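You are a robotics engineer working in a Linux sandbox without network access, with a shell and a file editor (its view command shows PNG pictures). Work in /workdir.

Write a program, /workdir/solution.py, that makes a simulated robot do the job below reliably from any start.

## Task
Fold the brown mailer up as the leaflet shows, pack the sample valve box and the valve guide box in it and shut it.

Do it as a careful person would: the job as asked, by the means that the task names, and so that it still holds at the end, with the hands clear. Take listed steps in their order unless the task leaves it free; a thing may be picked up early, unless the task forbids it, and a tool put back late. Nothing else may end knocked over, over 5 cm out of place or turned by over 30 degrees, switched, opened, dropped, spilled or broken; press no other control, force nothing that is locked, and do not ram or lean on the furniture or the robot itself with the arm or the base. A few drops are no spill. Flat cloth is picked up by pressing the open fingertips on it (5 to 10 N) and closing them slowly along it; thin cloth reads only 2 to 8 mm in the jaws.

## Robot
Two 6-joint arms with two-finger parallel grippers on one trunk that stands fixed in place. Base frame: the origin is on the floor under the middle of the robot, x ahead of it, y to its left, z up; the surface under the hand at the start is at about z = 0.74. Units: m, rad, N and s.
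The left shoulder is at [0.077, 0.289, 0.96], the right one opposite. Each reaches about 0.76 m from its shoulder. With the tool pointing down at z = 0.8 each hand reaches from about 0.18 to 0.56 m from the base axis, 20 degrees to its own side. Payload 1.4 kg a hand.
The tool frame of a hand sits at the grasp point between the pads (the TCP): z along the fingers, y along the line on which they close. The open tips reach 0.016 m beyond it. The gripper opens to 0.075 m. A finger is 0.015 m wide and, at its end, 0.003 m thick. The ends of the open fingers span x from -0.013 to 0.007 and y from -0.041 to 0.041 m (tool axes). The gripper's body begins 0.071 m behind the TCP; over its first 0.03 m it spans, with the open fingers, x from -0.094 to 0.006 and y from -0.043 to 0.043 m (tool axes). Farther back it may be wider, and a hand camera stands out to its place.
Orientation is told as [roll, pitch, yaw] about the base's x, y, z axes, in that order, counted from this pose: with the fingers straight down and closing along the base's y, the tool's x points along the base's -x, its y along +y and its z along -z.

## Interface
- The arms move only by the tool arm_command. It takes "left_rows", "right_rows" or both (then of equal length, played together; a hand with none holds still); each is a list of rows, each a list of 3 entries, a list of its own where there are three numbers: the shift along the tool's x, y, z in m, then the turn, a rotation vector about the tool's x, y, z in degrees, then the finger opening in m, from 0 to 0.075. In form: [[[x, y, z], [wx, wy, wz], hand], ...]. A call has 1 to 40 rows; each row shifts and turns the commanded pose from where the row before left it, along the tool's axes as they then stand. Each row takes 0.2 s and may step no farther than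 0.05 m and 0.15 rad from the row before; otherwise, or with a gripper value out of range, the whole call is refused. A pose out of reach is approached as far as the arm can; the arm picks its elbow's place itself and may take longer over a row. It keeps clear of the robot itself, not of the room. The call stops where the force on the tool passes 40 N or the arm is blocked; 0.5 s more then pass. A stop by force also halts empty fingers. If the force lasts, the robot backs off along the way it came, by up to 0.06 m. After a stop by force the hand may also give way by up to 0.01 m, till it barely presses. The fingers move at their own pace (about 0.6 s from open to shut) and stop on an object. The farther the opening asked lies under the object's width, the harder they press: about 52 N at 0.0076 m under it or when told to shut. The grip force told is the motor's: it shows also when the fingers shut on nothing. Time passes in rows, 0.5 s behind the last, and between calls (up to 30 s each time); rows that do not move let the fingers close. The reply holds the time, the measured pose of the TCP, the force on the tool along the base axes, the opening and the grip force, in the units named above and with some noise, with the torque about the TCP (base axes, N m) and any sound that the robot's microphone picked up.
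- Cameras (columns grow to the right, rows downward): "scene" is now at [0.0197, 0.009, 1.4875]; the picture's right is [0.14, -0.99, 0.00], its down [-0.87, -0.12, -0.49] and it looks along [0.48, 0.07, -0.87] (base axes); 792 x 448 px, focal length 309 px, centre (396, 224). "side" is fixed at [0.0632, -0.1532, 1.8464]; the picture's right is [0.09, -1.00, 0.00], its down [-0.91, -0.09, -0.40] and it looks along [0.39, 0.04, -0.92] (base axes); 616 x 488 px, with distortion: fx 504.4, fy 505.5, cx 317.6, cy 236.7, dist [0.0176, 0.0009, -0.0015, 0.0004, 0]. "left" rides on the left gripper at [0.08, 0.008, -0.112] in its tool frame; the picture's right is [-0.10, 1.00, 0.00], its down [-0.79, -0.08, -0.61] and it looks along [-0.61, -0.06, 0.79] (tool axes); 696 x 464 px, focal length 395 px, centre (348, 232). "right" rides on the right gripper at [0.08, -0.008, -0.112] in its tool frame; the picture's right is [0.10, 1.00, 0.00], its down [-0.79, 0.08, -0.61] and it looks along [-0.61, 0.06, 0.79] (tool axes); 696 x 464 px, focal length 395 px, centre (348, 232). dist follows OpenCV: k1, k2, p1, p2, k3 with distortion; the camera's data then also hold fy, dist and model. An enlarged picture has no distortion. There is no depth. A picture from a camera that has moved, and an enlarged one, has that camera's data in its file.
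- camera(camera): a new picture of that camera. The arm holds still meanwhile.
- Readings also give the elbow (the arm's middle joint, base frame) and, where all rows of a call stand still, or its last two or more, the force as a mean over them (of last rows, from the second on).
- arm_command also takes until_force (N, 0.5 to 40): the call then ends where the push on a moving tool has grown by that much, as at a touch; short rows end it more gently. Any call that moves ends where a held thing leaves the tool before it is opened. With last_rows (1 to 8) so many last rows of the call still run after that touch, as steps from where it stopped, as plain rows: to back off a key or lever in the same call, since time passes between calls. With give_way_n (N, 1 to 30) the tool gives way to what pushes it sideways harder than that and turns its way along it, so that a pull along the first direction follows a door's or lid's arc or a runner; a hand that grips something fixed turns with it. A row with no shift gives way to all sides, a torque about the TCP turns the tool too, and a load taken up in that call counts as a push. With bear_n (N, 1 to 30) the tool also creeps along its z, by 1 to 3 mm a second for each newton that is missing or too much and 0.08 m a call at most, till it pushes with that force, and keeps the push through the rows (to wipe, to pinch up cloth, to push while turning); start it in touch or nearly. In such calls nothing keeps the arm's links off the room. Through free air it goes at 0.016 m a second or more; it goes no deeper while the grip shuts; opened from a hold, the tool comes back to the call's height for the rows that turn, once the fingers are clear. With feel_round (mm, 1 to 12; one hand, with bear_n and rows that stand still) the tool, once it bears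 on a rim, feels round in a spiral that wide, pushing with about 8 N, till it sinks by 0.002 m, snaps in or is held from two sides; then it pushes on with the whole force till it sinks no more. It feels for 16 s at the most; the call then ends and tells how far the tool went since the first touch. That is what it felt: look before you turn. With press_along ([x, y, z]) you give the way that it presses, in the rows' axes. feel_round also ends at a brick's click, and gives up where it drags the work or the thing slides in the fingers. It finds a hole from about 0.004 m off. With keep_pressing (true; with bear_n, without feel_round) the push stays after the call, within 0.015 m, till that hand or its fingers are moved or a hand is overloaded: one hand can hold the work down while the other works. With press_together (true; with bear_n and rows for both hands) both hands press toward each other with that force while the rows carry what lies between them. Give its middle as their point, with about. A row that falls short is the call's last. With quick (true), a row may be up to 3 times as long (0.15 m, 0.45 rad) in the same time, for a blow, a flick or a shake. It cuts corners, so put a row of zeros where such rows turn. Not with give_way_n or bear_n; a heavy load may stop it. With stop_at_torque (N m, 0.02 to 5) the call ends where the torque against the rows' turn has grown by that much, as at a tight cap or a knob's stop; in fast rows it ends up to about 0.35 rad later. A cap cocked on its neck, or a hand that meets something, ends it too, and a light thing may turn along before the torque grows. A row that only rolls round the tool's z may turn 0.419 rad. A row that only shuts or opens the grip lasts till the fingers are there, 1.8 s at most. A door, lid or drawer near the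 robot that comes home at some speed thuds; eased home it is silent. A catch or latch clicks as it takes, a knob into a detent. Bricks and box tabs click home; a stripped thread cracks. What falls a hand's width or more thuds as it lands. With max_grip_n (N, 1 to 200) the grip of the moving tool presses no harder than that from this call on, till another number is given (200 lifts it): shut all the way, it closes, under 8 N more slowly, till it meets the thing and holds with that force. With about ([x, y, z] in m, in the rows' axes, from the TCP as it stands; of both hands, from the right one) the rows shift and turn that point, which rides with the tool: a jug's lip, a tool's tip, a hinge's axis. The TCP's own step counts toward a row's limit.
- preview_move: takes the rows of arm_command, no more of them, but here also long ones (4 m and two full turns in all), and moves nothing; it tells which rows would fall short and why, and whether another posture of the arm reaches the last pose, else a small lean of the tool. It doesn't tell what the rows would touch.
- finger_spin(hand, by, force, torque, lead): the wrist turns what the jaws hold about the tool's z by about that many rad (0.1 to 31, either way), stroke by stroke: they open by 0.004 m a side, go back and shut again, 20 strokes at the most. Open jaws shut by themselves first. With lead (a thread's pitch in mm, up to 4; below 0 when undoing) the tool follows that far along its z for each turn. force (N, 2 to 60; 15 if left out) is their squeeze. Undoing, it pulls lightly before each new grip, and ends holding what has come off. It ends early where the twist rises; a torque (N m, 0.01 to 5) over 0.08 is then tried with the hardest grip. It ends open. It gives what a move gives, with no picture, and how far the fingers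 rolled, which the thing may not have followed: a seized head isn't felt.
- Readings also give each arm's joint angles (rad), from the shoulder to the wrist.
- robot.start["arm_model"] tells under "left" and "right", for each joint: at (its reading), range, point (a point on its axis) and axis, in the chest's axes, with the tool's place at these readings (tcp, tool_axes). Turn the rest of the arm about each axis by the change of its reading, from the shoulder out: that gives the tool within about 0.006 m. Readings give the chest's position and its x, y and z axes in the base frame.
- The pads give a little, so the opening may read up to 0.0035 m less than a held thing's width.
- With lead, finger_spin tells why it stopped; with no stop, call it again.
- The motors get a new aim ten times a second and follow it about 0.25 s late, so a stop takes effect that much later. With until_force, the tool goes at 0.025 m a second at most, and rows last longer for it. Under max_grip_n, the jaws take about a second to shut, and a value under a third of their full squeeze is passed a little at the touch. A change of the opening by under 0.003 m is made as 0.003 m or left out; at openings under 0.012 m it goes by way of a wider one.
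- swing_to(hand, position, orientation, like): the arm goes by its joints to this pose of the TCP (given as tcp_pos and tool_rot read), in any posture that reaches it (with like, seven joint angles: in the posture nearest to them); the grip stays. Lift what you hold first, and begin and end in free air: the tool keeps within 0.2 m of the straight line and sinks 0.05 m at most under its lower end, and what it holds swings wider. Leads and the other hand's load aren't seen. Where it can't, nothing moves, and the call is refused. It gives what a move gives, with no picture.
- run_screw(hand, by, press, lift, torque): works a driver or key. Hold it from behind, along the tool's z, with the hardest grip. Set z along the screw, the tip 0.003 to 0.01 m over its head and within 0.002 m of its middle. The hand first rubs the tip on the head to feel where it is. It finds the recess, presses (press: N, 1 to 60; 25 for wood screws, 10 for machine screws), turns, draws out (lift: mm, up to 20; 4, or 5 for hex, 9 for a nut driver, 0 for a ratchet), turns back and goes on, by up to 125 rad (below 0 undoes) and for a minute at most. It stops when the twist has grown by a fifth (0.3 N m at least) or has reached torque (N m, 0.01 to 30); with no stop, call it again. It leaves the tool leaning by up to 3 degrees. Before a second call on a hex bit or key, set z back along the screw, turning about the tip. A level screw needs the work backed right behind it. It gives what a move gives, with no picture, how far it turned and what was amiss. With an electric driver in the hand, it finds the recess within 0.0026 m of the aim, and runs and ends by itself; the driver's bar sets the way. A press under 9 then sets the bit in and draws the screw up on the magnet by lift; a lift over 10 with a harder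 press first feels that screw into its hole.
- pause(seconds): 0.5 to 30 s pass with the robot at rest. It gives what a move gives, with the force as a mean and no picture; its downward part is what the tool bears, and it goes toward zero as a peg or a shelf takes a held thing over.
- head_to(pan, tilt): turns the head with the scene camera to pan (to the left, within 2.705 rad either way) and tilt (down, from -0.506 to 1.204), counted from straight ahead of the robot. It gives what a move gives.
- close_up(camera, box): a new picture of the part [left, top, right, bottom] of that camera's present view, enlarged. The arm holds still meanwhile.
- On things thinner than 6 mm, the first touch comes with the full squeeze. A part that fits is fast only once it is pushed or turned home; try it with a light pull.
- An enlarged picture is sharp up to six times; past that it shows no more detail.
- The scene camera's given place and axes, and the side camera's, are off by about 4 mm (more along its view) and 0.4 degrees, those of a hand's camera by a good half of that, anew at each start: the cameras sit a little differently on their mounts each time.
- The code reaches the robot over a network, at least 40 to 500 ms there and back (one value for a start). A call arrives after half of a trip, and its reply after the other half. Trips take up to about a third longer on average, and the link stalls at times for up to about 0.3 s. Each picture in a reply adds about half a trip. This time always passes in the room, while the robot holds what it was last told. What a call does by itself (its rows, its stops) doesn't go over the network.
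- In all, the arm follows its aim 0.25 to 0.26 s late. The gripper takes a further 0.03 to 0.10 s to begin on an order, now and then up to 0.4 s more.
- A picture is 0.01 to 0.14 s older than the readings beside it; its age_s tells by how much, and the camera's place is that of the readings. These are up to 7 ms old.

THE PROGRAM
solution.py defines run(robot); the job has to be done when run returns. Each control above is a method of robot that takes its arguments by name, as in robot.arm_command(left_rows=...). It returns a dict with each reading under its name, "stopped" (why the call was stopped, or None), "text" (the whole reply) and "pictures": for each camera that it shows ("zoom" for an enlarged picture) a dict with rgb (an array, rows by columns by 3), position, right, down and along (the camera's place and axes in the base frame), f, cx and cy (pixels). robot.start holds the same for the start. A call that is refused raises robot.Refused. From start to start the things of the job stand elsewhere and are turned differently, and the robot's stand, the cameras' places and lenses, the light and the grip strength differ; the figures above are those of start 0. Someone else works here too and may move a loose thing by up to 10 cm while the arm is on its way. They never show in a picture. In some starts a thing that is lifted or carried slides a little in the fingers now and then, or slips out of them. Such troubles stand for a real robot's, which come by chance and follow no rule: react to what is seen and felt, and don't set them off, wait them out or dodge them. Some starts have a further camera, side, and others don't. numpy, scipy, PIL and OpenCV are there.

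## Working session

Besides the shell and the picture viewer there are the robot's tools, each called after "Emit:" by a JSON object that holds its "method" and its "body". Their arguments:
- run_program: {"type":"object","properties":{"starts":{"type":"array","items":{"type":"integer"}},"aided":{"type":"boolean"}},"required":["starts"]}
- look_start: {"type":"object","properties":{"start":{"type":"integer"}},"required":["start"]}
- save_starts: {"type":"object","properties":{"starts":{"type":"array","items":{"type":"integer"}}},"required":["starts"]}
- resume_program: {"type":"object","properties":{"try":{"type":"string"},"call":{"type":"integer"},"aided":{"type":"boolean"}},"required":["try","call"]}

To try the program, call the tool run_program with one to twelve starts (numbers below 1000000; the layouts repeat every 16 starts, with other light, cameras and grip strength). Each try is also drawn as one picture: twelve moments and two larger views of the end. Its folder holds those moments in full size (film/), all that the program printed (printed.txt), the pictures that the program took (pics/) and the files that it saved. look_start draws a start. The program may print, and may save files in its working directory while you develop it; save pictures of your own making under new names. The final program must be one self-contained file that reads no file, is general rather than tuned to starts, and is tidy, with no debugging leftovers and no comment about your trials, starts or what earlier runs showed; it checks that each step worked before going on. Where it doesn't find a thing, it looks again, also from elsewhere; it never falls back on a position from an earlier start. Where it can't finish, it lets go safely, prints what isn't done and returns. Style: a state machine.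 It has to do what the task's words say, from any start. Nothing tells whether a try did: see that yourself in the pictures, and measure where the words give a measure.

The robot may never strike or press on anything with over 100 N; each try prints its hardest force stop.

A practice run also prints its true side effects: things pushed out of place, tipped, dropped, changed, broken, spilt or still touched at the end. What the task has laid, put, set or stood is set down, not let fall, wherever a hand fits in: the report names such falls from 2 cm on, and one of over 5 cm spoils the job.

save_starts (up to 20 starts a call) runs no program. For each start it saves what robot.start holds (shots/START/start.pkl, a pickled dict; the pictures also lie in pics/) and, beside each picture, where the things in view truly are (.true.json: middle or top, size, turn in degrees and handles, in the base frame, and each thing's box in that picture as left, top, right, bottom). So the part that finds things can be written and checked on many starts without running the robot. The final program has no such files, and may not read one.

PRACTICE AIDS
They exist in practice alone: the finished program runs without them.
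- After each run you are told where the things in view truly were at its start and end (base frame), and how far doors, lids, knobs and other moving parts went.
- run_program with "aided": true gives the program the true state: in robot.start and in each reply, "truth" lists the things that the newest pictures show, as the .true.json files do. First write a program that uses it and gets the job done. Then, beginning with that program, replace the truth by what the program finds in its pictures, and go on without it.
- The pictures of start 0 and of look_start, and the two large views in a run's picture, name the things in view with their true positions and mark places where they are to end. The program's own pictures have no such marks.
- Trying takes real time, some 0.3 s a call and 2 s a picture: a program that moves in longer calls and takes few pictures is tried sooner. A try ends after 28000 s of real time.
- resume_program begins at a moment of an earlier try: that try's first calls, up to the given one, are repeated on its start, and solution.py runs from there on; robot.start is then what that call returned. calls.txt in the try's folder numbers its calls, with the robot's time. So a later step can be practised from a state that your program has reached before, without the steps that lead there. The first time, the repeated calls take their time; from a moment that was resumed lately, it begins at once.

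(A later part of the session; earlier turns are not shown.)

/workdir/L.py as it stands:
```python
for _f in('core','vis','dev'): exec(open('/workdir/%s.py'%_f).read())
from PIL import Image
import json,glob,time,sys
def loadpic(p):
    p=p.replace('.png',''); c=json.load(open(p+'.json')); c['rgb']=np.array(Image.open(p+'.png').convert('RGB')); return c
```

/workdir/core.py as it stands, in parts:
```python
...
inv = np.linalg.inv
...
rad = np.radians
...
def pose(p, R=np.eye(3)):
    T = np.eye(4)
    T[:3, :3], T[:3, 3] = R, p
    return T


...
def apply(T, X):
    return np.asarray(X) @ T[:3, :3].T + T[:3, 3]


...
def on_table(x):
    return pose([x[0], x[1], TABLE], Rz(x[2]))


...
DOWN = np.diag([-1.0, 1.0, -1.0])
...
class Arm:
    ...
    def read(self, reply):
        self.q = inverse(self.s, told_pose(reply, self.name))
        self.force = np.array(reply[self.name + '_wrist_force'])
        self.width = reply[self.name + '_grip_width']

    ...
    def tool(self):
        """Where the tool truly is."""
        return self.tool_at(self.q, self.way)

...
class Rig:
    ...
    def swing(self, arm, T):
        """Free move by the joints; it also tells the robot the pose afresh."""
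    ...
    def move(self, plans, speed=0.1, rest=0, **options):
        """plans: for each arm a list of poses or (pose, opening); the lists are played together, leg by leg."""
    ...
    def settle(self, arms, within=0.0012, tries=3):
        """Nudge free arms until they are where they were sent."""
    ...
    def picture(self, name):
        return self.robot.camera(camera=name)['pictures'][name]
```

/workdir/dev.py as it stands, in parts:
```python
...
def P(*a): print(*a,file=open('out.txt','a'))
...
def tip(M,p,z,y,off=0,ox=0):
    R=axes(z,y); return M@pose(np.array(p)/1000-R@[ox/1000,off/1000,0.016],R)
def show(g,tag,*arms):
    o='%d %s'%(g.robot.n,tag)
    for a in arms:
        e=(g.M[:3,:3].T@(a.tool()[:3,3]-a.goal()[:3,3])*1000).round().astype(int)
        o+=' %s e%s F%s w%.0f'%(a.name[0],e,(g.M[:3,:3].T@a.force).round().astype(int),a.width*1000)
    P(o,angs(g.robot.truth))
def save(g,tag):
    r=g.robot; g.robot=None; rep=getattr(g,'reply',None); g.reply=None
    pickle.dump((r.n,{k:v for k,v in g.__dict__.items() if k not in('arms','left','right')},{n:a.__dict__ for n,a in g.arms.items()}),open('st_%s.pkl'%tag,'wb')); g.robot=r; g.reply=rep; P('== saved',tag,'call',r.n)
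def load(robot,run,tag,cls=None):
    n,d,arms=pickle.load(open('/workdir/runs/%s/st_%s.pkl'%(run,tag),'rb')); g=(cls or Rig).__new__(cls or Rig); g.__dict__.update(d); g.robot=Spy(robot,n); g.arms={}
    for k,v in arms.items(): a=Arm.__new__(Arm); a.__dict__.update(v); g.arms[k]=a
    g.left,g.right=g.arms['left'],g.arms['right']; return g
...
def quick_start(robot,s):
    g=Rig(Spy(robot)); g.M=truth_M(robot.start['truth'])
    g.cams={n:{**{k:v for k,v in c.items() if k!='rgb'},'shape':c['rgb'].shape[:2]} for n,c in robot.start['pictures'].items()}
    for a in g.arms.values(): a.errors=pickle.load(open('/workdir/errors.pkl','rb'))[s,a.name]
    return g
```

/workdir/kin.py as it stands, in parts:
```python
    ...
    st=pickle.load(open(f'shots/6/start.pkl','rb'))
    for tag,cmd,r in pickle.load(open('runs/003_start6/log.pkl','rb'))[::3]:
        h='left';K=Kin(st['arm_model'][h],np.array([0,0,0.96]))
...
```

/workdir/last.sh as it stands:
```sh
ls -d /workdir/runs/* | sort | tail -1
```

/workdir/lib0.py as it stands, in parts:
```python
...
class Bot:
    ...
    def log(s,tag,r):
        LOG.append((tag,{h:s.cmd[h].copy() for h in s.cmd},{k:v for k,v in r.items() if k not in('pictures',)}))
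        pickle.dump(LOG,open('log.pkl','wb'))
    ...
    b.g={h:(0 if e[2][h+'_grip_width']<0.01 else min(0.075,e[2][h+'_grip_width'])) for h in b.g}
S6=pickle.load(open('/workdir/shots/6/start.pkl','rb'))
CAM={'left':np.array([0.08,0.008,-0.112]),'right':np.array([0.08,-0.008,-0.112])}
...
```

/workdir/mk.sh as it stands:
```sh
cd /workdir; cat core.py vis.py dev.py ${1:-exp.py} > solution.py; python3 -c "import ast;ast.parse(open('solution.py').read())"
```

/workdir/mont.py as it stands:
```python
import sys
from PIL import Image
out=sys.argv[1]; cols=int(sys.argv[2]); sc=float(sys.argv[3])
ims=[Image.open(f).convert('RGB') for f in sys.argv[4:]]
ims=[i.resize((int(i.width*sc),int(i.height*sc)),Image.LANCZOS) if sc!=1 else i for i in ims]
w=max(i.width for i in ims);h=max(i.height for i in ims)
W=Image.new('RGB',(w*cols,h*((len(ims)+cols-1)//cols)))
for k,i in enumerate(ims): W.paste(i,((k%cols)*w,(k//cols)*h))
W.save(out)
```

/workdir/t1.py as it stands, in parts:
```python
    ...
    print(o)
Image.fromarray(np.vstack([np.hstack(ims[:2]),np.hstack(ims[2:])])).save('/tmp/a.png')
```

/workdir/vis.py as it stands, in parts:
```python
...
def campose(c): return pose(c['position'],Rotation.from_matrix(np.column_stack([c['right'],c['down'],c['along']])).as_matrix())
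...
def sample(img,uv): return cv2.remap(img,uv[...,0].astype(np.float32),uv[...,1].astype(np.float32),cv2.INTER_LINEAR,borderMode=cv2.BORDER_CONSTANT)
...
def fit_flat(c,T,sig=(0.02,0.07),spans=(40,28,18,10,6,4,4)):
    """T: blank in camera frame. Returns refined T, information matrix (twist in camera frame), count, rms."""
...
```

```bash
cd /workdir; cat > t7.py <<'E'
exec(open('L.py').read())
st=pickle.load(open('shots/6/start.pkl','rb')); a=Arm('left',st); a.errors=pickle.load(open('errors.pkl','rb'))[6,'left']
M=on_table([0.441,0.103,rad(-87)]); c=loadpic('runs/002_start6/pics/007_zoom'); T,H,k,rms=fit_flat(c,inv(campose(c))@M,(0.005,0.007),(25,10,6,4,3)); C=M@inv(T)
L={l[0]:l[2] for l in pickle.load(open('runs/003_start6/log.pkl','rb'))}
ims=[]
for tag,pic,plane in(('v0','024',('y',37.5)),('v0','024',('y',-37.5)),('v1','030',('x',-7)),('v2','036',('x',-7))):
    a.read(L[tag]); U=a.tool(); c=loadpic('runs/003_start6/pics/%s_zoom'%pic); res=0.33
    z=np.arange(-200,30,res); w=np.arange(-110,95,res) if plane[0]=='y' else np.arange(-80,80,res); Z,W=np.meshgrid(z,w)
    X=np.stack([W,W*0+plane[1],Z] if plane[0]=='y' else [W*0+plane[1],W,Z],-1)/1000
    im=sample(c['rgb'],pix(c,apply(inv(C)@U,X))); im=(255*(im/255.)**0.6).astype(np.uint8)
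    print(tag,'camera in tool',(inv(U)@C)[:3,3])
    for v in range(-200,30,20):
        i=int((v+200)/res); cv2.putText(im,str(v),(i-8,10),0,.35,(255,255,0))
        for u in range(-100,100,20):
            j=int((u-w[0])/res); cv2.circle(im,(i,j),1,(255,255,0),-1); cv2.putText(im,str(u),(2,j+3),0,.35,(255,255,0))
    ims.append(im)
Image.fromarray(np.vstack([np.hstack(ims[:2]),np.hstack(ims[2:])])).save('/tmp/a.png')
E
python3 t7.py
```

```text
v0 camera in tool [ 0.308 -0.549 -0.04 ]
v0 camera in tool [ 0.308 -0.549 -0.04 ]
v1 camera in tool [-0.547 -0.317 -0.038]
v2 camera in tool [-0.547 -0.317 -0.038]
```

View /tmp/a.png

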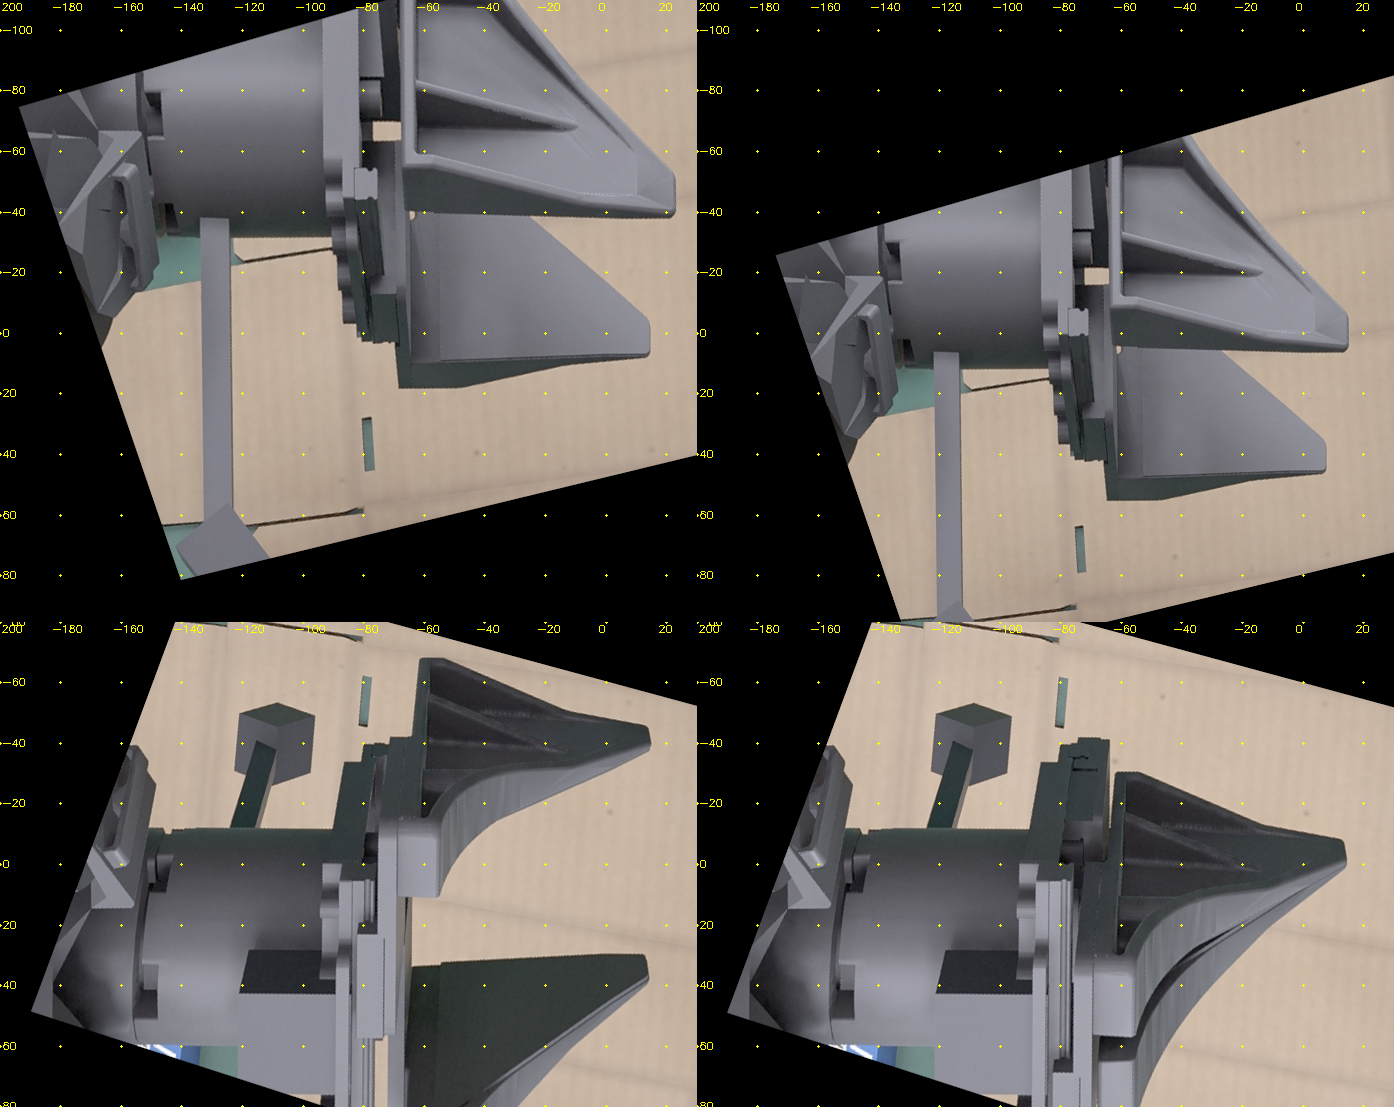

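```bash
cd /workdir
cat > exp.py <<'E'
def run(robot):
    g=quick_start(robot,6); M=g.M; L,R=g.left,g.right
    def H(th,dz,w,Y=-50,X=40):
        th=rad(th); z=[0,-np.sin(th),-np.cos(th)]
        return (tip(M,[X,Y,3+dz],z,[0,-np.cos(th),np.sin(th)],-w/2),w/1000)
    g.swing(L,pose([0.3,0.45,0.95],DOWN)); g.swing(R,H(-2,80,75)[0])
    g.move({R:[H(-2,15,75)]}); show(g,'above',R); g.settle([R]); show(g,'settled',R)
    for dz in(4,2,0,-2,-5,-10):
        g.move({R:[H(-2,dz,75)]},speed=0.04); show(g,'dz%d'%dz,R)
    g.picture('right'); save(g,'down')
    for w in(71,67):
        g.move({R:[H(-2,-10,w)]},speed=0.04); show(g,'w%d'%w,R)
    for th in(5,15,25,35,45):
        g.move({R:[H(th,-10,67)]},speed=0.04); show(g,'th%d'%th,R)
        if th in(15,45): g.picture('right')
    save(g,'rolled')
    g.move({R:[H(45,-10,75)]},speed=0.04); show(g,'open',R)
    g.move({R:[H(45,50,75)]},speed=0.04); show(g,'up',R)
    g.picture('right')
E
sh mk.sh; cat > v.sh <<'E'
cd /workdir; d=$(sh last.sh); echo $d $(tail -1 $d/calls.txt); cat $d/out.txt; grep -A12 Traceback $d/printed.txt | tail -4; python3 mont.py /tmp/a.png ${2:-3} ${3:-0.7} $(ls $d/pics/*.png | tail -${1:-3})
E
```

```text
(no output)
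```

Emit:
{"method": "run_program", "body": {"starts": [6], "aided": true}}

```text
start 6: the program crashed; ended at 20 s after 16 calls; force stops 0; side effects: sample box is still touched; picture: runs/009_start6/film.png
truly, at the start (base frame, m): brown mailer middle [0.441, 0.103, 0.741], turned -87.0 degrees; sample valve box middle [0.578, 0.282, 0.757], turned -176.0 degrees; brown mailer inside top [0.445, 0.103, 0.743], turned -87.0 degrees; valve guide box middle [0.533, -0.206, 0.75], turned 33.0 degrees; brown mailer left inner wall middle [0.431, 0.297, 0.741], turned to 0.0 degrees (shut 90.0, open 0.0); brown mailer left wall top middle [0.433, 0.263, 0.741], turned to 0.0 degrees (shut 90.0, open 0.0); brown mailer left front ear middle [0.349, 0.213, 0.741], turned to -0.0 degrees (shut 90.0, open 0.0); brown mailer left outer wall middle [0.435, 0.228, 0.741], turned to -0.0 degrees (shut 90.0, open 0.0); brown mailer right inner wall middle [0.452, -0.091, 0.741], turned to 0.0 degrees (shut 90.0, open 0.0)
truly, at the end (base frame, m): brown mailer middle [0.442, 0.103, 0.742], turned -87.0 degrees; sample valve box middle [0.578, 0.282, 0.757], turned -176.0 degrees; brown mailer inside top [0.446, 0.103, 0.743], turned -87.0 degrees; valve guide box middle [0.533, -0.206, 0.75], turned 33.0 degrees; brown mailer front wall middle [0.354, 0.098, 0.742], turned to 1.3 degrees (shut 90.0, open 0.0); brown mailer right front ear middle [0.361, -0.016, 0.742], turned to 0.0 degrees (shut 90.0, open 0.0); brown mailer right outer wall middle [0.449, -0.022, 0.742], turned to 0.0 degrees (shut 90.0, open 0.0); brown mailer right wall top middle [0.45, -0.057, 0.742], turned to 0.0 degrees (shut 90.0, open 0.0); brown mailer left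 front ear middle [0.349, 0.213, 0.742], turned to 0.0 degrees (shut 90.0, open 0.0); brown mailer right inner wall middle [0.452, -0.091, 0.742], turned to 0.0 degrees (shut 90.0, open 0.0); brown mailer back wall middle [0.53, 0.108, 0.742], turned to -0.0 degrees (shut 90.0, open 0.0); brown mailer left outer wall middle [0.435, 0.228, 0.742], turned to 0.0 degrees (shut 90.0, open 0.0); brown mailer right back ear middle [0.535, -0.007, 0.742], turned to 0.0 degrees (shut 90.0, open 0.0); brown mailer left wall top middle [0.433, 0.263, 0.742], turned to -0.0 degrees (shut 90.0, open 0.0); brown mailer left back ear middle [0.522, 0.223, 0.742], turned to 0.0 degrees (shut 90.0, open 0.0); brown mailer left inner wall middle [0.431, 0.297, 0.742], turned to -0.0 degrees (shut 90.0, open 0.0)
truly, parts that move: brown mailer left inner wall turns from 90 (shut) to 0 (open) degrees: 0 at the start, 0 to 0 on the way, -0 at the end; brown mailer left wall top turns from 90 (shut) to 0 (open) degrees: 0 at the start, 0 to 0 on the way, -0 at the end; brown mailer left front ear turns from 90 (shut) to 0 (open) degrees: -0 at the start, -0 to -0 on the way, 0 at the end; brown mailer left outer wall turns from 90 (shut) to 0 (open) degrees: -0 at the start, -0 to -0 on the way, 0 at the end; brown mailer right inner wall turns from 90 (shut) to 0 (open) degrees: 0 at the start, 0 to 0 on the way, 0 at the end; brown mailer left back ear turns from 90 (shut) to 0 (open) degrees: 0 at the start, 0 to 0 on the way, 0 at the end; brown mailer front wall turns from 90 (shut) to 0 (open) degrees: 0 at the start, 0 to 1.3 on the way, 1.3 at the end; brown mailer left lid wing turns from 90 (shut) to 0 (open) degrees: 0 at the start, 0 to 0 on the way, 0 at the end
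Traceback (most recent call last):
  File "solution.py", line 468, in run
    g.move({R:[H(th,-10,67)]},speed=0.04); show(g,'th%d'%th,R)
    ~~~~~~^^^^^^^^^^^^^^^^^^^^^^^^^^^^^^^
  File "solution.py", line 260, in move
    raise Stuck('the %s arm does not reach (%s)' % (a.name, q))
<run_path>.Stuck: the right arm does not reach (None)
```

```bash
sh /workdir/v.sh 4 4 0.55
```

```text
/workdir/runs/009_start6 16 19.9 s arm_command
3 above r e[-2 -3  0] F[-2  0  0] w75 M(441 103 0)-87/0
6 settled r e[-1  2  0] F[-3  1 -1] w75 M(441 103 0)-87/0
7 dz4 r e[0 2 1] F[-2  0  0] w75 M(441 103 0)-87/0
8 dz2 r e[0 1 0] F[ 0 -2  1] w75 M(441 103 0)-87/0
9 dz0 r e[0 1 0] F[1 0 1] w75 M(441 103 0)-87/0
10 dz-2 r e[0 1 2] F[-2  0  4] w75 M(441 103 0)-87/0
11 dz-5 r e[0 1 4] F[1 0 4] w75 M(441 103 0)-87/0
12 dz-10 r e[0 1 9] F[0 0 6] w75 M(441 103 0)-87/0
== saved down call 13
14 w71 r e[0 0 9] F[ 2 -2  4] w71 M(441 103 1)-87/0
15 w67 r e[ 0 -1  9] F[ 2 -4  3] w67 M(442 103 1)-87/0
16 th5 r e[ 0 -1  9] F[ 2 -2  3] w67 F=1 M(442 103 1)-87/0
    ~~~~~~^^^^^^^^^^^^^^^^^^^^^^^^^^^^^^^
  File "solution.py", line 260, in move
    raise Stuck('the %s arm does not reach (%s)' % (a.name, q))
<run_path>.Stuck: the right arm does not reach (None)
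```

View /tmp/a.png

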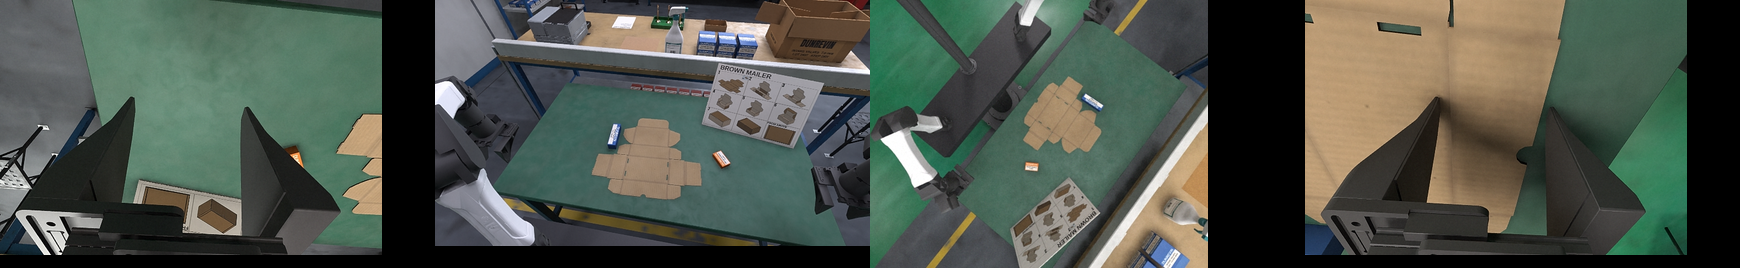

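```bash
cd /workdir; cat > exp.py <<'E'
def run(robot):
    g=quick_start(robot,13); M=g.M; L,R=g.left,g.right
    def H(th,dz,w,Y=-50,X=40):
        th=rad(th); z=[0,-np.sin(th),-np.cos(th)]
        return (tip(M,[X,Y,3+dz],z,[0,-np.cos(th),np.sin(th)],-w/2),w/1000)
    g.swing(L,pose([0.3,0.45,0.95],DOWN)); g.swing(R,H(-2,80,75)[0])
    g.move({R:[H(-2,15,75)]}); g.settle([R]); show(g,'settled',R)
    g.move({R:[H(-2,-10,75)]},speed=0.04); show(g,'dn',R)
    g.picture('right'); save(g,'down')
    g.move({R:[H(-2,-10,67)]},speed=0.04); show(g,'w',R)
    for th in(5,10,15,20,25,30,35,40,45):
        try: g.move({R:[H(th,-10,67-th/15)]},speed=0.04); show(g,'th%d'%th,R)
        except Stuck as e: P(e); th-=5; break
        if th in(15,30): g.picture('right')
    save(g,'rolled')
    g.move({R:[H(th,-10,75)]},speed=0.04); show(g,'open',R)
    g.move({R:[H(th,50,75)]},speed=0.04); show(g,'up',R)
    g.picture('right')
    for i in range(3): g.robot.pause(seconds=5); show(g,'wait')
E
sh mk.sh
```

```text
(no output)
```

Emit:
{"method": "run_program", "body": {"starts": [13], "aided": true}}

```text
start 13: the program crashed; ended at 19 s after 18 calls; force stops 0; side effects: sample box is still touched; picture: runs/010_start13/film.png
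truly, at the start (base frame, m): brown mailer middle [0.356, -0.043, 0.741], turned -91.0 degrees; sample valve box middle [0.353, 0.221, 0.757], turned -167.0 degrees; brown mailer inside top [0.36, -0.043, 0.743], turned -91.0 degrees; valve guide box middle [0.416, -0.375, 0.75], turned 103.0 degrees; brown mailer left front ear middle [0.27, 0.073, 0.741], turned to -0.0 degrees (shut 90.0, open 0.0); brown mailer left outer wall middle [0.357, 0.082, 0.741], turned to -0.0 degrees (shut 90.0, open 0.0); brown mailer left wall top middle [0.357, 0.117, 0.741], turned to 0.0 degrees (shut 90.0, open 0.0); brown mailer left inner wall middle [0.358, 0.151, 0.741], turned to 0.0 degrees (shut 90.0, open 0.0); brown mailer right front ear middle [0.268, -0.157, 0.741], turned to -0.0 degrees (shut 90.0, open 0.0); brown mailer right outer wall middle [0.354, -0.168, 0.741], turned to -0.0 degrees (shut 90.0, open 0.0); brown mailer right wall top middle [0.354, -0.203, 0.741], turned to 0.0 degrees (shut 90.0, open 0.0); brown mailer front wall middle [0.268, -0.042, 0.741], turned to 0.0 degrees (shut 90.0, open 0.0); brown mailer right inner wall middle [0.354, -0.237, 0.741], turned to 0.0 degrees (shut 90.0, open 0.0); brown mailer left back ear middle [0.444, 0.071, 0.741], turned to 0.0 degrees (shut 90.0, open 0.0); brown mailer right back ear middle [0.441, -0.159, 0.741], turned to 0.0 degrees (shut 90.0, open 0.0); brown mailer back wall middle [0.444, -0.044, 0.741], turned to -0.0 degrees (shut 90.0, open 0.0)
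truly, at the end (base frame, m): brown mailer middle [0.355, -0.043, 0.742], turned -91.0 degrees; sample valve box middle [0.353, 0.221, 0.757], turned -167.0 degrees; brown mailer inside top [0.359, -0.043, 0.743], turned -91.0 degrees; valve guide box middle [0.416, -0.375, 0.75], turned 103.0 degrees; brown mailer front wall middle [0.267, -0.042, 0.742], turned to 1.3 degrees (shut 90.0, open 0.0); brown mailer right front ear middle [0.267, -0.157, 0.742], turned to 0.0 degrees (shut 90.0, open 0.0); brown mailer right outer wall middle [0.354, -0.168, 0.742], turned to 0.0 degrees (shut 90.0, open 0.0); brown mailer right wall top middle [0.353, -0.203, 0.742], turned to -0.0 degrees (shut 90.0, open 0.0); brown mailer left front ear middle [0.27, 0.073, 0.742], turned to 0.0 degrees (shut 90.0, open 0.0); brown mailer back wall middle [0.443, -0.044, 0.742], turned to -0.0 degrees (shut 90.0, open 0.0); brown mailer right inner wall middle [0.353, -0.237, 0.742], turned to -0.0 degrees (shut 90.0, open 0.0); brown mailer right back ear middle [0.44, -0.159, 0.742], turned to 0.0 degrees (shut 90.0, open 0.0); brown mailer left outer wall middle [0.357, 0.082, 0.742], turned to 0.0 degrees (shut 90.0, open 0.0); brown mailer left wall top middle [0.357, 0.117, 0.742], turned to -0.0 degrees (shut 90.0, open 0.0); brown mailer left back ear middle [0.443, 0.071, 0.742], turned to 0.0 degrees (shut 90.0, open 0.0); brown mailer left inner wall middle [0.357, 0.151, 0.742], turned to -0.0 degrees (shut 90.0, open 0.0)
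truly, parts that move: brown mailer left front ear turns from 90 (shut) to 0 (open) degrees: -0 at the start, -0 to -0 on the way, 0 at the end; brown mailer left outer wall turns from 90 (shut) to 0 (open) degrees: -0 at the start, -0 to -0 on the way, 0 at the end; brown mailer left wall top turns from 90 (shut) to 0 (open) degrees: 0 at the start, 0 to 0 on the way, -0 at the end; brown mailer left inner wall turns from 90 (shut) to 0 (open) degrees: 0 at the start, 0 to 0 on the way, -0 at the end; brown mailer right front ear turns from 90 (shut) to 0 (open) degrees: -0 at the start, -0 to -0 on the way, 0 at the end; brown mailer right outer wall turns from 90 (shut) to 0 (open) degrees: -0 at the start, -0 to -0 on the way, 0 at the end; brown mailer right wall top turns from 90 (shut) to 0 (open) degrees: 0 at the start, 0 to 0 on the way, -0 at the end; brown mailer front wall turns from 90 (shut) to 0 (open) degrees: 0 at the start, 0 to 1.3 on the way, 1.3 at the end
Traceback (most recent call last):
  File "solution.py", line 471, in run
    g.move({R:[H(th,50,75)]},speed=0.04); show(g,'up',R)
    ~~~~~~^^^^^^^^^^^^^^^^^^^^^^^^^^^^^^
  File "solution.py", line 260, in move
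    raise Stuck('the %s arm does not reach (%s)' % (a.name, q))
<run_path>.Stuck: the right arm does not reach ([ 0.652  0.937  1.268  1.54   1.14  -0.984])
```

```bash
sh /workdir/v.sh 4 4 0.55
```

```text
/workdir/runs/010_start13 18 18.9 s arm_command
4 settled r e[ 0  0 -1] F[-1  2 -2] w75 M(356 -43 0)-91/0
5 dn r e[ 0 -1  9] F[ 1  0 10] w75 M(356 -43 1)-91/0
== saved down call 6
7 w r e[ 0 -2  9] F[ 0 -3  7] w67 M(355 -43 1)-91/0
8 th5 r e[ 0 -3  9] F[ 0 -3  7] w67 F=1 M(355 -43 0)-91/0
9 th10 r e[ 0 -3 10] F[ 1 -3  6] w67 F=1 M(355 -43 0)-91/0
10 th15 r e[ 0 -3 10] F[ 1 -2  6] w67 F=1 M(355 -43 0)-91/0
12 th20 r e[ 1 -3 10] F[ 1 -1  5] w67 F=1 M(355 -43 0)-91/0
13 th25 r e[ 1 -3 11] F[ 0 -2  5] w67 F=1 M(355 -43 0)-91/0
14 th30 r e[ 1 -3 11] F[ 0 -2  5] w67 F=1 M(355 -43 0)-91/0
16 th35 r e[ 0 -3 11] F[ 2 -1  4] w64 F=1 M(355 -43 1)-91/0
17 th40 r e[ 0 -3 11] F[1 0 3] w64 F=1 M(355 -43 1)-91/0
the right arm does not reach ([ 0.629  1.172  1.132  1.535  1.112 -1.039])
== saved rolled call 17
18 open r e[ 0 -3 12] F[-1  2  4] w75 F=1 M(355 -43 1)-91/0
    ~~~~~~^^^^^^^^^^^^^^^^^^^^^^^^^^^^^^
  File "solution.py", line 260, in move
    raise Stuck('the %s arm does not reach (%s)' % (a.name, q))
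<run_path>.Stuck: the right arm does not reach ([ 0.652  0.937  1.268  1.54   1.14  -0.984])
```

View /tmp/a.png

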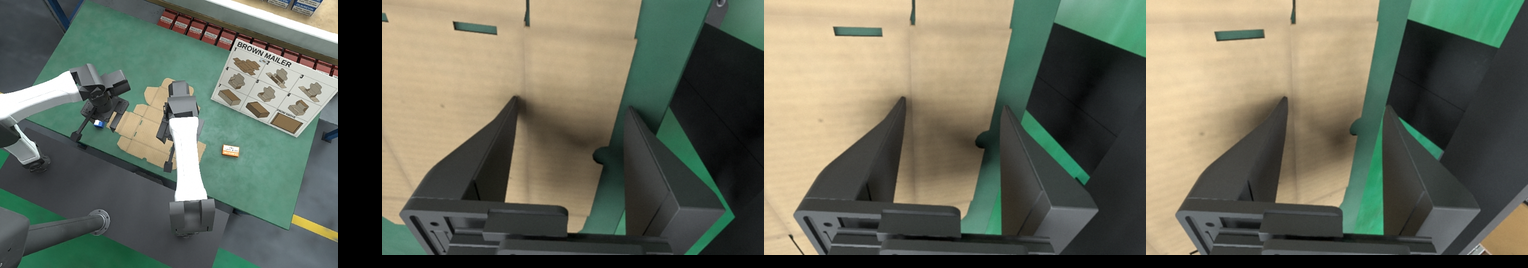

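```bash
cd /workdir; cat > exp.py <<'E'
def run(robot):
    g=load(robot,'010_start13','down'); M=g.M; L,R=g.left,g.right
    def H(th,dz,w,Y=-50,X=40,cmd=None):
        th=rad(th); z=[0,-np.sin(th),-np.cos(th)]
        return (tip(M,[X,Y,3+dz],z,[0,-np.cos(th),np.sin(th)],-w/2),(w if cmd is None else cmd)/1000)
    def show2(t):
        show(g,t,R); P('    grip',g.reply['right_finger_force'],R.width,'tips',(apply(inv(M)@R.tool(),[[0,-R.width/2,.016],[0,R.width/2,.016]])*1000).round(1).tolist())
    g.move({R:[H(-1.5,-14,70)]},speed=0.04); show2('w')
    g.move({R:[H(-1.5,-14,70,cmd=40)]},speed=0.04,max_grip_n=6,rest=5); show2('sq')
    zoom_=g.robot.close_up(camera='right',box=[348,100,580,255])
    for th in(0,2,5,10,20,30,38):
        try: g.move({R:[H(th,-14,69,cmd=40)]},speed=0.04); show2('th%d'%th)
        except Stuck as e: P(e); break
        if th in(2,20): g.robot.close_up(camera='right',box=[348,100,580,255])
    save(g,'rolled')
    g.move({R:[H(th,-14,75)]},speed=0.04,max_grip_n=200); show(g,'open',R)
    g.move({R:[H(-2,50,75,Y=-60)]},speed=0.04); show(g,'up',R)
    g.picture('right')
    for i in range(2): g.robot.pause(seconds=5); show(g,'wait')
E
sh mk.sh
```

```text
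(no output)
```

Emit:
{"method": "resume_program", "body": {"try": "010_start13", "call": 6, "aided": true}}

```text
start 13: the program ran to its end; ended at 42 s after 17 calls; force stops 0; side effects: none; picture: runs/011_start13/film.png
truly, at the start (base frame, m): brown mailer middle [0.356, -0.043, 0.741], turned -91.0 degrees; sample valve box middle [0.353, 0.221, 0.757], turned -167.0 degrees; brown mailer inside top [0.36, -0.043, 0.743], turned -91.0 degrees; valve guide box middle [0.416, -0.375, 0.75], turned 103.0 degrees; brown mailer left front ear middle [0.27, 0.073, 0.741], turned to -0.0 degrees (shut 90.0, open 0.0); brown mailer left outer wall middle [0.357, 0.082, 0.741], turned to -0.0 degrees (shut 90.0, open 0.0); brown mailer left wall top middle [0.357, 0.117, 0.741], turned to 0.0 degrees (shut 90.0, open 0.0); brown mailer left inner wall middle [0.358, 0.151, 0.741], turned to 0.0 degrees (shut 90.0, open 0.0); brown mailer right front ear middle [0.268, -0.157, 0.741], turned to -0.0 degrees (shut 90.0, open 0.0); brown mailer right outer wall middle [0.354, -0.168, 0.741], turned to -0.0 degrees (shut 90.0, open 0.0); brown mailer right wall top middle [0.354, -0.203, 0.741], turned to 0.0 degrees (shut 90.0, open 0.0); brown mailer front wall middle [0.268, -0.042, 0.741], turned to 0.0 degrees (shut 90.0, open 0.0); brown mailer right inner wall middle [0.354, -0.237, 0.741], turned to 0.0 degrees (shut 90.0, open 0.0); brown mailer left back ear middle [0.444, 0.071, 0.741], turned to 0.0 degrees (shut 90.0, open 0.0); brown mailer right back ear middle [0.441, -0.159, 0.741], turned to 0.0 degrees (shut 90.0, open 0.0); brown mailer back wall middle [0.444, -0.044, 0.741], turned to -0.0 degrees (shut 90.0, open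 0.0)
truly, at the end (base frame, m): brown mailer middle [0.358, -0.043, 0.742], turned -90.0 degrees; sample valve box middle [0.353, 0.221, 0.757], turned -167.0 degrees; brown mailer inside top [0.362, -0.043, 0.743], turned -90.0 degrees; valve guide box middle [0.416, -0.375, 0.75], turned 103.0 degrees; brown mailer front wall middle [0.27, -0.043, 0.742], turned to 0.3 degrees (shut 90.0, open 0.0); brown mailer right front ear middle [0.271, -0.158, 0.742], turned to 0.0 degrees (shut 90.0, open 0.0); brown mailer right outer wall middle [0.357, -0.168, 0.742], turned to 0.0 degrees (shut 90.0, open 0.0); brown mailer left front ear middle [0.272, 0.072, 0.742], turned to 0.0 degrees (shut 90.0, open 0.0); brown mailer right wall top middle [0.357, -0.203, 0.742], turned to 0.0 degrees (shut 90.0, open 0.0); brown mailer right inner wall middle [0.357, -0.237, 0.742], turned to 0.0 degrees (shut 90.0, open 0.0); brown mailer back wall middle [0.446, -0.044, 0.742], turned to -0.0 degrees (shut 90.0, open 0.0); brown mailer left outer wall middle [0.359, 0.082, 0.742], turned to 0.0 degrees (shut 90.0, open 0.0); brown mailer right back ear middle [0.444, -0.159, 0.742], turned to 0.0 degrees (shut 90.0, open 0.0); brown mailer left wall top middle [0.359, 0.117, 0.742], turned to 0.0 degrees (shut 90.0, open 0.0); brown mailer left back ear middle [0.446, 0.071, 0.742], turned to 0.0 degrees (shut 90.0, open 0.0); brown mailer left inner wall middle [0.359, 0.151, 0.742], turned to 0.0 degrees (shut 90.0, open 0.0)
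truly, parts that move: brown mailer left front ear turns from 90 (shut) to 0 (open) degrees: -0 at the start, -0 to -0 on the way, 0 at the end; brown mailer left outer wall turns from 90 (shut) to 0 (open) degrees: -0 at the start, -0 to -0 on the way, 0 at the end; brown mailer left wall top turns from 90 (shut) to 0 (open) degrees: 0 at the start, 0 to 0 on the way, 0 at the end; brown mailer left inner wall turns from 90 (shut) to 0 (open) degrees: 0 at the start, 0 to 0 on the way, 0 at the end; brown mailer right front ear turns from 90 (shut) to 0 (open) degrees: -0 at the start, -0 to -0 on the way, 0 at the end; brown mailer right outer wall turns from 90 (shut) to 0 (open) degrees: -0 at the start, -0 to -0 on the way, 0 at the end; brown mailer right wall top turns from 90 (shut) to 0 (open) degrees: 0 at the start, 0 to 0 on the way, 0 at the end; brown mailer front wall turns from 90 (shut) to 0 (open) degrees: 0 at the start, 0 to 6.1 on the way, 0.3 at the end
```

```bash
sh /workdir/v.sh 4 4 0.55
```

```text
/workdir/runs/011_start13 23 41.9 s pause
7 w r e[ 0 -2 13] F[ 0 -5 11] w70 M(355 -43 1)-91/0
    grip 0.0 0.0695 tips [[40.1, -52.4, 1.7], [40.4, -121.8, 0.1]]
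8 sq r e[-1 -1 13] F[ 1 -5 13] w65 M(356 -43 0)-91/0
    grip 4.0 0.0647 tips [[39.7, -53.8, 1.8], [39.8, -118.5, 0.1]]
  ~ 9 2.99 times; it has an f, cx and cy of its own 
10 th0 r e[ 0 -1 13] F[ 1 -5 11] w65 F=2 M(356 -43 0)-91/0
    grip 3.9 0.0647 tips [[40.0, -53.7, 1.7], [40.1, -118.4, 1.7]]
11 th2 r e[ 0 -2 12] F[ 0 -4 11] w65 F=3 M(356 -43 0)-91/0
    grip 3.7 0.0647 tips [[39.9, -54.0, 1.6], [39.9, -118.6, 3.4]]
  ~ 12 2.99 times; it has an f, cx and cy of its own 
13 th5 r e[-1 -2 13] F[ 2 -5 10] w62 F=6 M(357 -42 0)-91/0
    grip 5.1 0.0616 tips [[39.6, -55.9, 1.8], [39.7, -117.2, 7.2]]
14 th10 r e[-1  2 11] F[ 1 -2  8] w42 M(355 -42 1)-91/0
    grip 0.1 0.0416 tips [[39.2, -61.2, 2.2], [39.0, -102.2, 9.2]]
15 th20 r e[0 1 9] F[ 0 -1  6] w42 M(355 -42 1)-91/0
    grip 0.1 0.0416 tips [[39.7, -61.5, 2.7], [39.5, -100.7, 16.7]]
  ~ 16 2.99 times; it has an f, cx and cy of its own 
17 th30 r e[0 1 7] F[ 0 -1  3] w38 M(355 -42 1)-91/0
    grip 0.1 0.0385 tips [[39.8, -62.0, 3.8], [39.6, -95.4, 22.9]]
18 th38 r e[0 0 6] F[ 1 -1  3] w38 M(355 -42 1)-91/0
    grip 0.2 0.0385 tips [[39.7, -61.7, 4.1], [39.5, -92.1, 27.7]]
== saved rolled call 18
19 open r e[-1 -8 15] F[-2  1  4] w75 M(355 -42 1)-91/0
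20 up r e[0 0 0] F[-2  2 -1] w75 M(358 -43 1)-90/0
22 wait M(358 -43 1)-90/0
23 wait M(358 -43 1)-90/0
```

View /tmp/a.png

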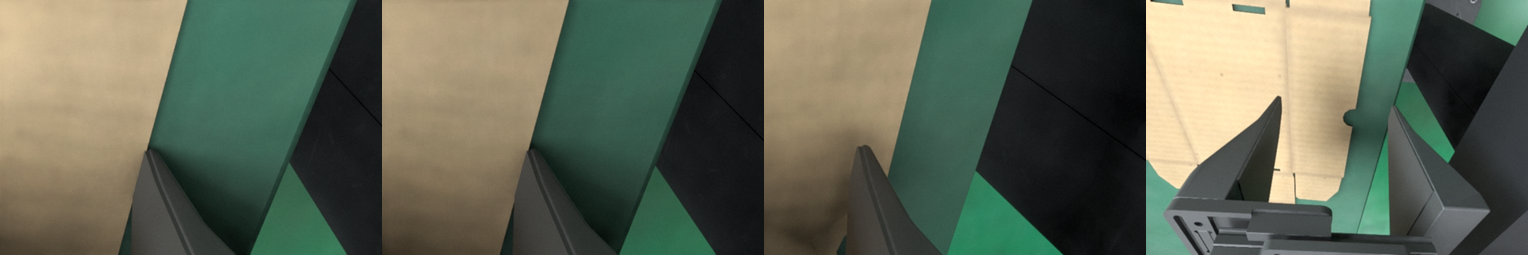

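```bash
cd /workdir; sed -i 's/off\/1000,0.016/off\/1000,0.015/' dev.py; cat > exp.py <<'E'
def run(robot):
    g=load(robot,'010_start13','down'); M=g.M; L,R=g.left,g.right
    def H(th,dz,w,Y=-47,X=40,cmd=None):
        th=rad(th); z=[0,-np.sin(th),-np.cos(th)]
        return (tip(M,[X,Y,3+dz],z,[0,-np.cos(th),np.sin(th)],-w/2),(w if cmd is None else cmd)/1000)
    def show2(t):
        show(g,t,R); P('    grip',g.reply['right_finger_force'],'tips',(apply(inv(M)@R.tool(),[[0,-R.width/2,.015],[0,R.width/2,.015]])*1000).round(1)[:,1:].tolist())
    g.move({R:[H(-2,10,75)]},speed=0.04); g.settle([R])
    g.move({R:[H(-2,-24,75,Y=-44)]},speed=0.04); show2('w')
    g.move({R:[H(-2,-24,72,cmd=55)]},speed=0.04,max_grip_n=4,rest=5); show2('sq')
    for th in(2,10,20,30,38):
        try: g.move({R:[H(th,-24-th/5,70,cmd=55)]},speed=0.08); show2('th%d'%th)
        except Stuck as e: P(e); break
    g.picture('right')
    save(g,'rolled')
    g.move({R:[H(th,-24,75,Y=-53)]},speed=0.04,max_grip_n=200); show2('open')
    g.robot.pause(seconds=2); show(g,'wait')
    g.picture('right')
    for i in range(2): g.robot.pause(seconds=5); show(g,'wait')
E
sh mk.sh
```

```text
(no output)
```

Emit:
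{"method": "resume_program", "body": {"try": "010_start13", "call": 6, "aided": true}}

```text
start 13: the program ran to its end; ended at 36 s after 17 calls; force stops 0; side effects: sample box is still touched; picture: runs/012_start13/film.png
truly, at the start (base frame, m): brown mailer middle [0.356, -0.043, 0.741], turned -91.0 degrees; sample valve box middle [0.353, 0.221, 0.757], turned -167.0 degrees; brown mailer inside top [0.36, -0.043, 0.743], turned -91.0 degrees; valve guide box middle [0.416, -0.375, 0.75], turned 103.0 degrees; brown mailer left front ear middle [0.27, 0.073, 0.741], turned to -0.0 degrees (shut 90.0, open 0.0); brown mailer left outer wall middle [0.357, 0.082, 0.741], turned to -0.0 degrees (shut 90.0, open 0.0); brown mailer left wall top middle [0.357, 0.117, 0.741], turned to 0.0 degrees (shut 90.0, open 0.0); brown mailer left inner wall middle [0.358, 0.151, 0.741], turned to 0.0 degrees (shut 90.0, open 0.0); brown mailer right front ear middle [0.268, -0.157, 0.741], turned to -0.0 degrees (shut 90.0, open 0.0); brown mailer right outer wall middle [0.354, -0.168, 0.741], turned to -0.0 degrees (shut 90.0, open 0.0); brown mailer right wall top middle [0.354, -0.203, 0.741], turned to 0.0 degrees (shut 90.0, open 0.0); brown mailer front wall middle [0.268, -0.042, 0.741], turned to 0.0 degrees (shut 90.0, open 0.0); brown mailer right inner wall middle [0.354, -0.237, 0.741], turned to 0.0 degrees (shut 90.0, open 0.0); brown mailer left back ear middle [0.444, 0.071, 0.741], turned to 0.0 degrees (shut 90.0, open 0.0); brown mailer right back ear middle [0.441, -0.159, 0.741], turned to 0.0 degrees (shut 90.0, open 0.0); brown mailer back wall middle [0.444, -0.044, 0.741], turned to -0.0 degrees (shut 90.0, open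 0.0)
truly, at the end (base frame, m): brown mailer middle [0.354, -0.043, 0.741], turned -91.0 degrees; sample valve box middle [0.353, 0.221, 0.757], turned -167.0 degrees; brown mailer inside top [0.358, -0.043, 0.743], turned -91.0 degrees; valve guide box middle [0.416, -0.375, 0.75], turned 103.0 degrees; brown mailer front wall middle [0.267, -0.042, 0.742], turned to 0.2 degrees (shut 90.0, open 0.0); brown mailer right front ear middle [0.266, -0.156, 0.742], turned to -0.0 degrees (shut 90.0, open 0.0); brown mailer right outer wall middle [0.353, -0.168, 0.742], turned to 0.0 degrees (shut 90.0, open 0.0); brown mailer right wall top middle [0.352, -0.202, 0.742], turned to -0.0 degrees (shut 90.0, open 0.0); brown mailer left front ear middle [0.269, 0.073, 0.742], turned to 0.0 degrees (shut 90.0, open 0.0); brown mailer back wall middle [0.443, -0.044, 0.742], turned to -0.0 degrees (shut 90.0, open 0.0); brown mailer right inner wall middle [0.352, -0.237, 0.742], turned to -0.0 degrees (shut 90.0, open 0.0); brown mailer right back ear middle [0.44, -0.159, 0.742], turned to 0.0 degrees (shut 90.0, open 0.0); brown mailer left outer wall middle [0.356, 0.082, 0.742], turned to 0.0 degrees (shut 90.0, open 0.0); brown mailer left wall top middle [0.356, 0.117, 0.742], turned to -0.0 degrees (shut 90.0, open 0.0); brown mailer left back ear middle [0.442, 0.071, 0.742], turned to 0.0 degrees (shut 90.0, open 0.0); brown mailer left inner wall middle [0.357, 0.152, 0.742], turned to -0.0 degrees (shut 90.0, open 0.0)
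truly, parts that move: brown mailer left front ear turns from 90 (shut) to 0 (open) degrees: -0 at the start, -0 to -0 on the way, 0 at the end; brown mailer left outer wall turns from 90 (shut) to 0 (open) degrees: -0 at the start, -0 to -0 on the way, 0 at the end; brown mailer left wall top turns from 90 (shut) to 0 (open) degrees: 0 at the start, 0 to 0 on the way, -0 at the end; brown mailer left inner wall turns from 90 (shut) to 0 (open) degrees: 0 at the start, 0 to 0 on the way, -0 at the end; brown mailer right front ear turns from 90 (shut) to 0 (open) degrees: -0 at the start, -0 to -0 on the way, -0 at the end; brown mailer right outer wall turns from 90 (shut) to 0 (open) degrees: -0 at the start, -0 to -0 on the way, 0 at the end; brown mailer right wall top turns from 90 (shut) to 0 (open) degrees: 0 at the start, 0 to 0 on the way, -0 at the end; brown mailer front wall turns from 90 (shut) to 0 (open) degrees: 0 at the start, 0 to 13 on the way, 0.2 at the end
```

```bash
sh /workdir/v.sh 2 2 0.6
```

```text
/workdir/runs/012_start13 23 36.1 s pause
11 w r e[ 0 -4 23] F[ 0 -8 22] w74 M(356 -43 0)-91/0
    grip 0.0 tips [[-48.1, 2.0], [-122.5, 0.1]]
12 sq r e[ 1 -1 23] F[ 1 -2 19] w69 M(356 -43 0)-91/0
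    grip 6.6 tips [[-49.7, 2.0], [-119.0, -0.4]]
13 th2 r e[ 0 -2 23] F[ 0 -6 16] w69 F=4 M(356 -43 0)-91/0
    grip 6.3 tips [[-49.7, 2.1], [-118.8, 3.4]]
14 th10 r e[ 0 -2 25] F[ 0 -3 16] w69 F=13 M(356 -43 0)-91/0
    grip 3.9 tips [[-49.7, 2.3], [-117.4, 13.9]]
15 th20 r e[ 0  3 25] F[ 1 -1 15] w54 M(355 -43 0)-91/0
    grip 0.1 tips [[-51.7, 2.6], [-102.6, 20.9]]
16 th30 r e[ 0  1 27] F[-1  0 12] w54 M(355 -43 0)-91/0
    grip 0.0 tips [[-52.4, 3.5], [-99.4, 30.6]]
17 th38 r e[ 0  1 28] F[ 1  1 12] w54 M(355 -43 0)-91/0
    grip 0.1 tips [[-52.6, 3.8], [-95.1, 37.5]]
== saved rolled call 18
19 open r e[ 0  2 25] F[-1  5 10] w74 M(355 -43 1)-91/0
    grip 0.0 tips [[-52.1, 4.0], [-109.9, 50.8]]
20 wait M(355 -43 0)-91/0
22 wait M(354 -43 0)-91/0
23 wait M(354 -43 0)-91/0
```

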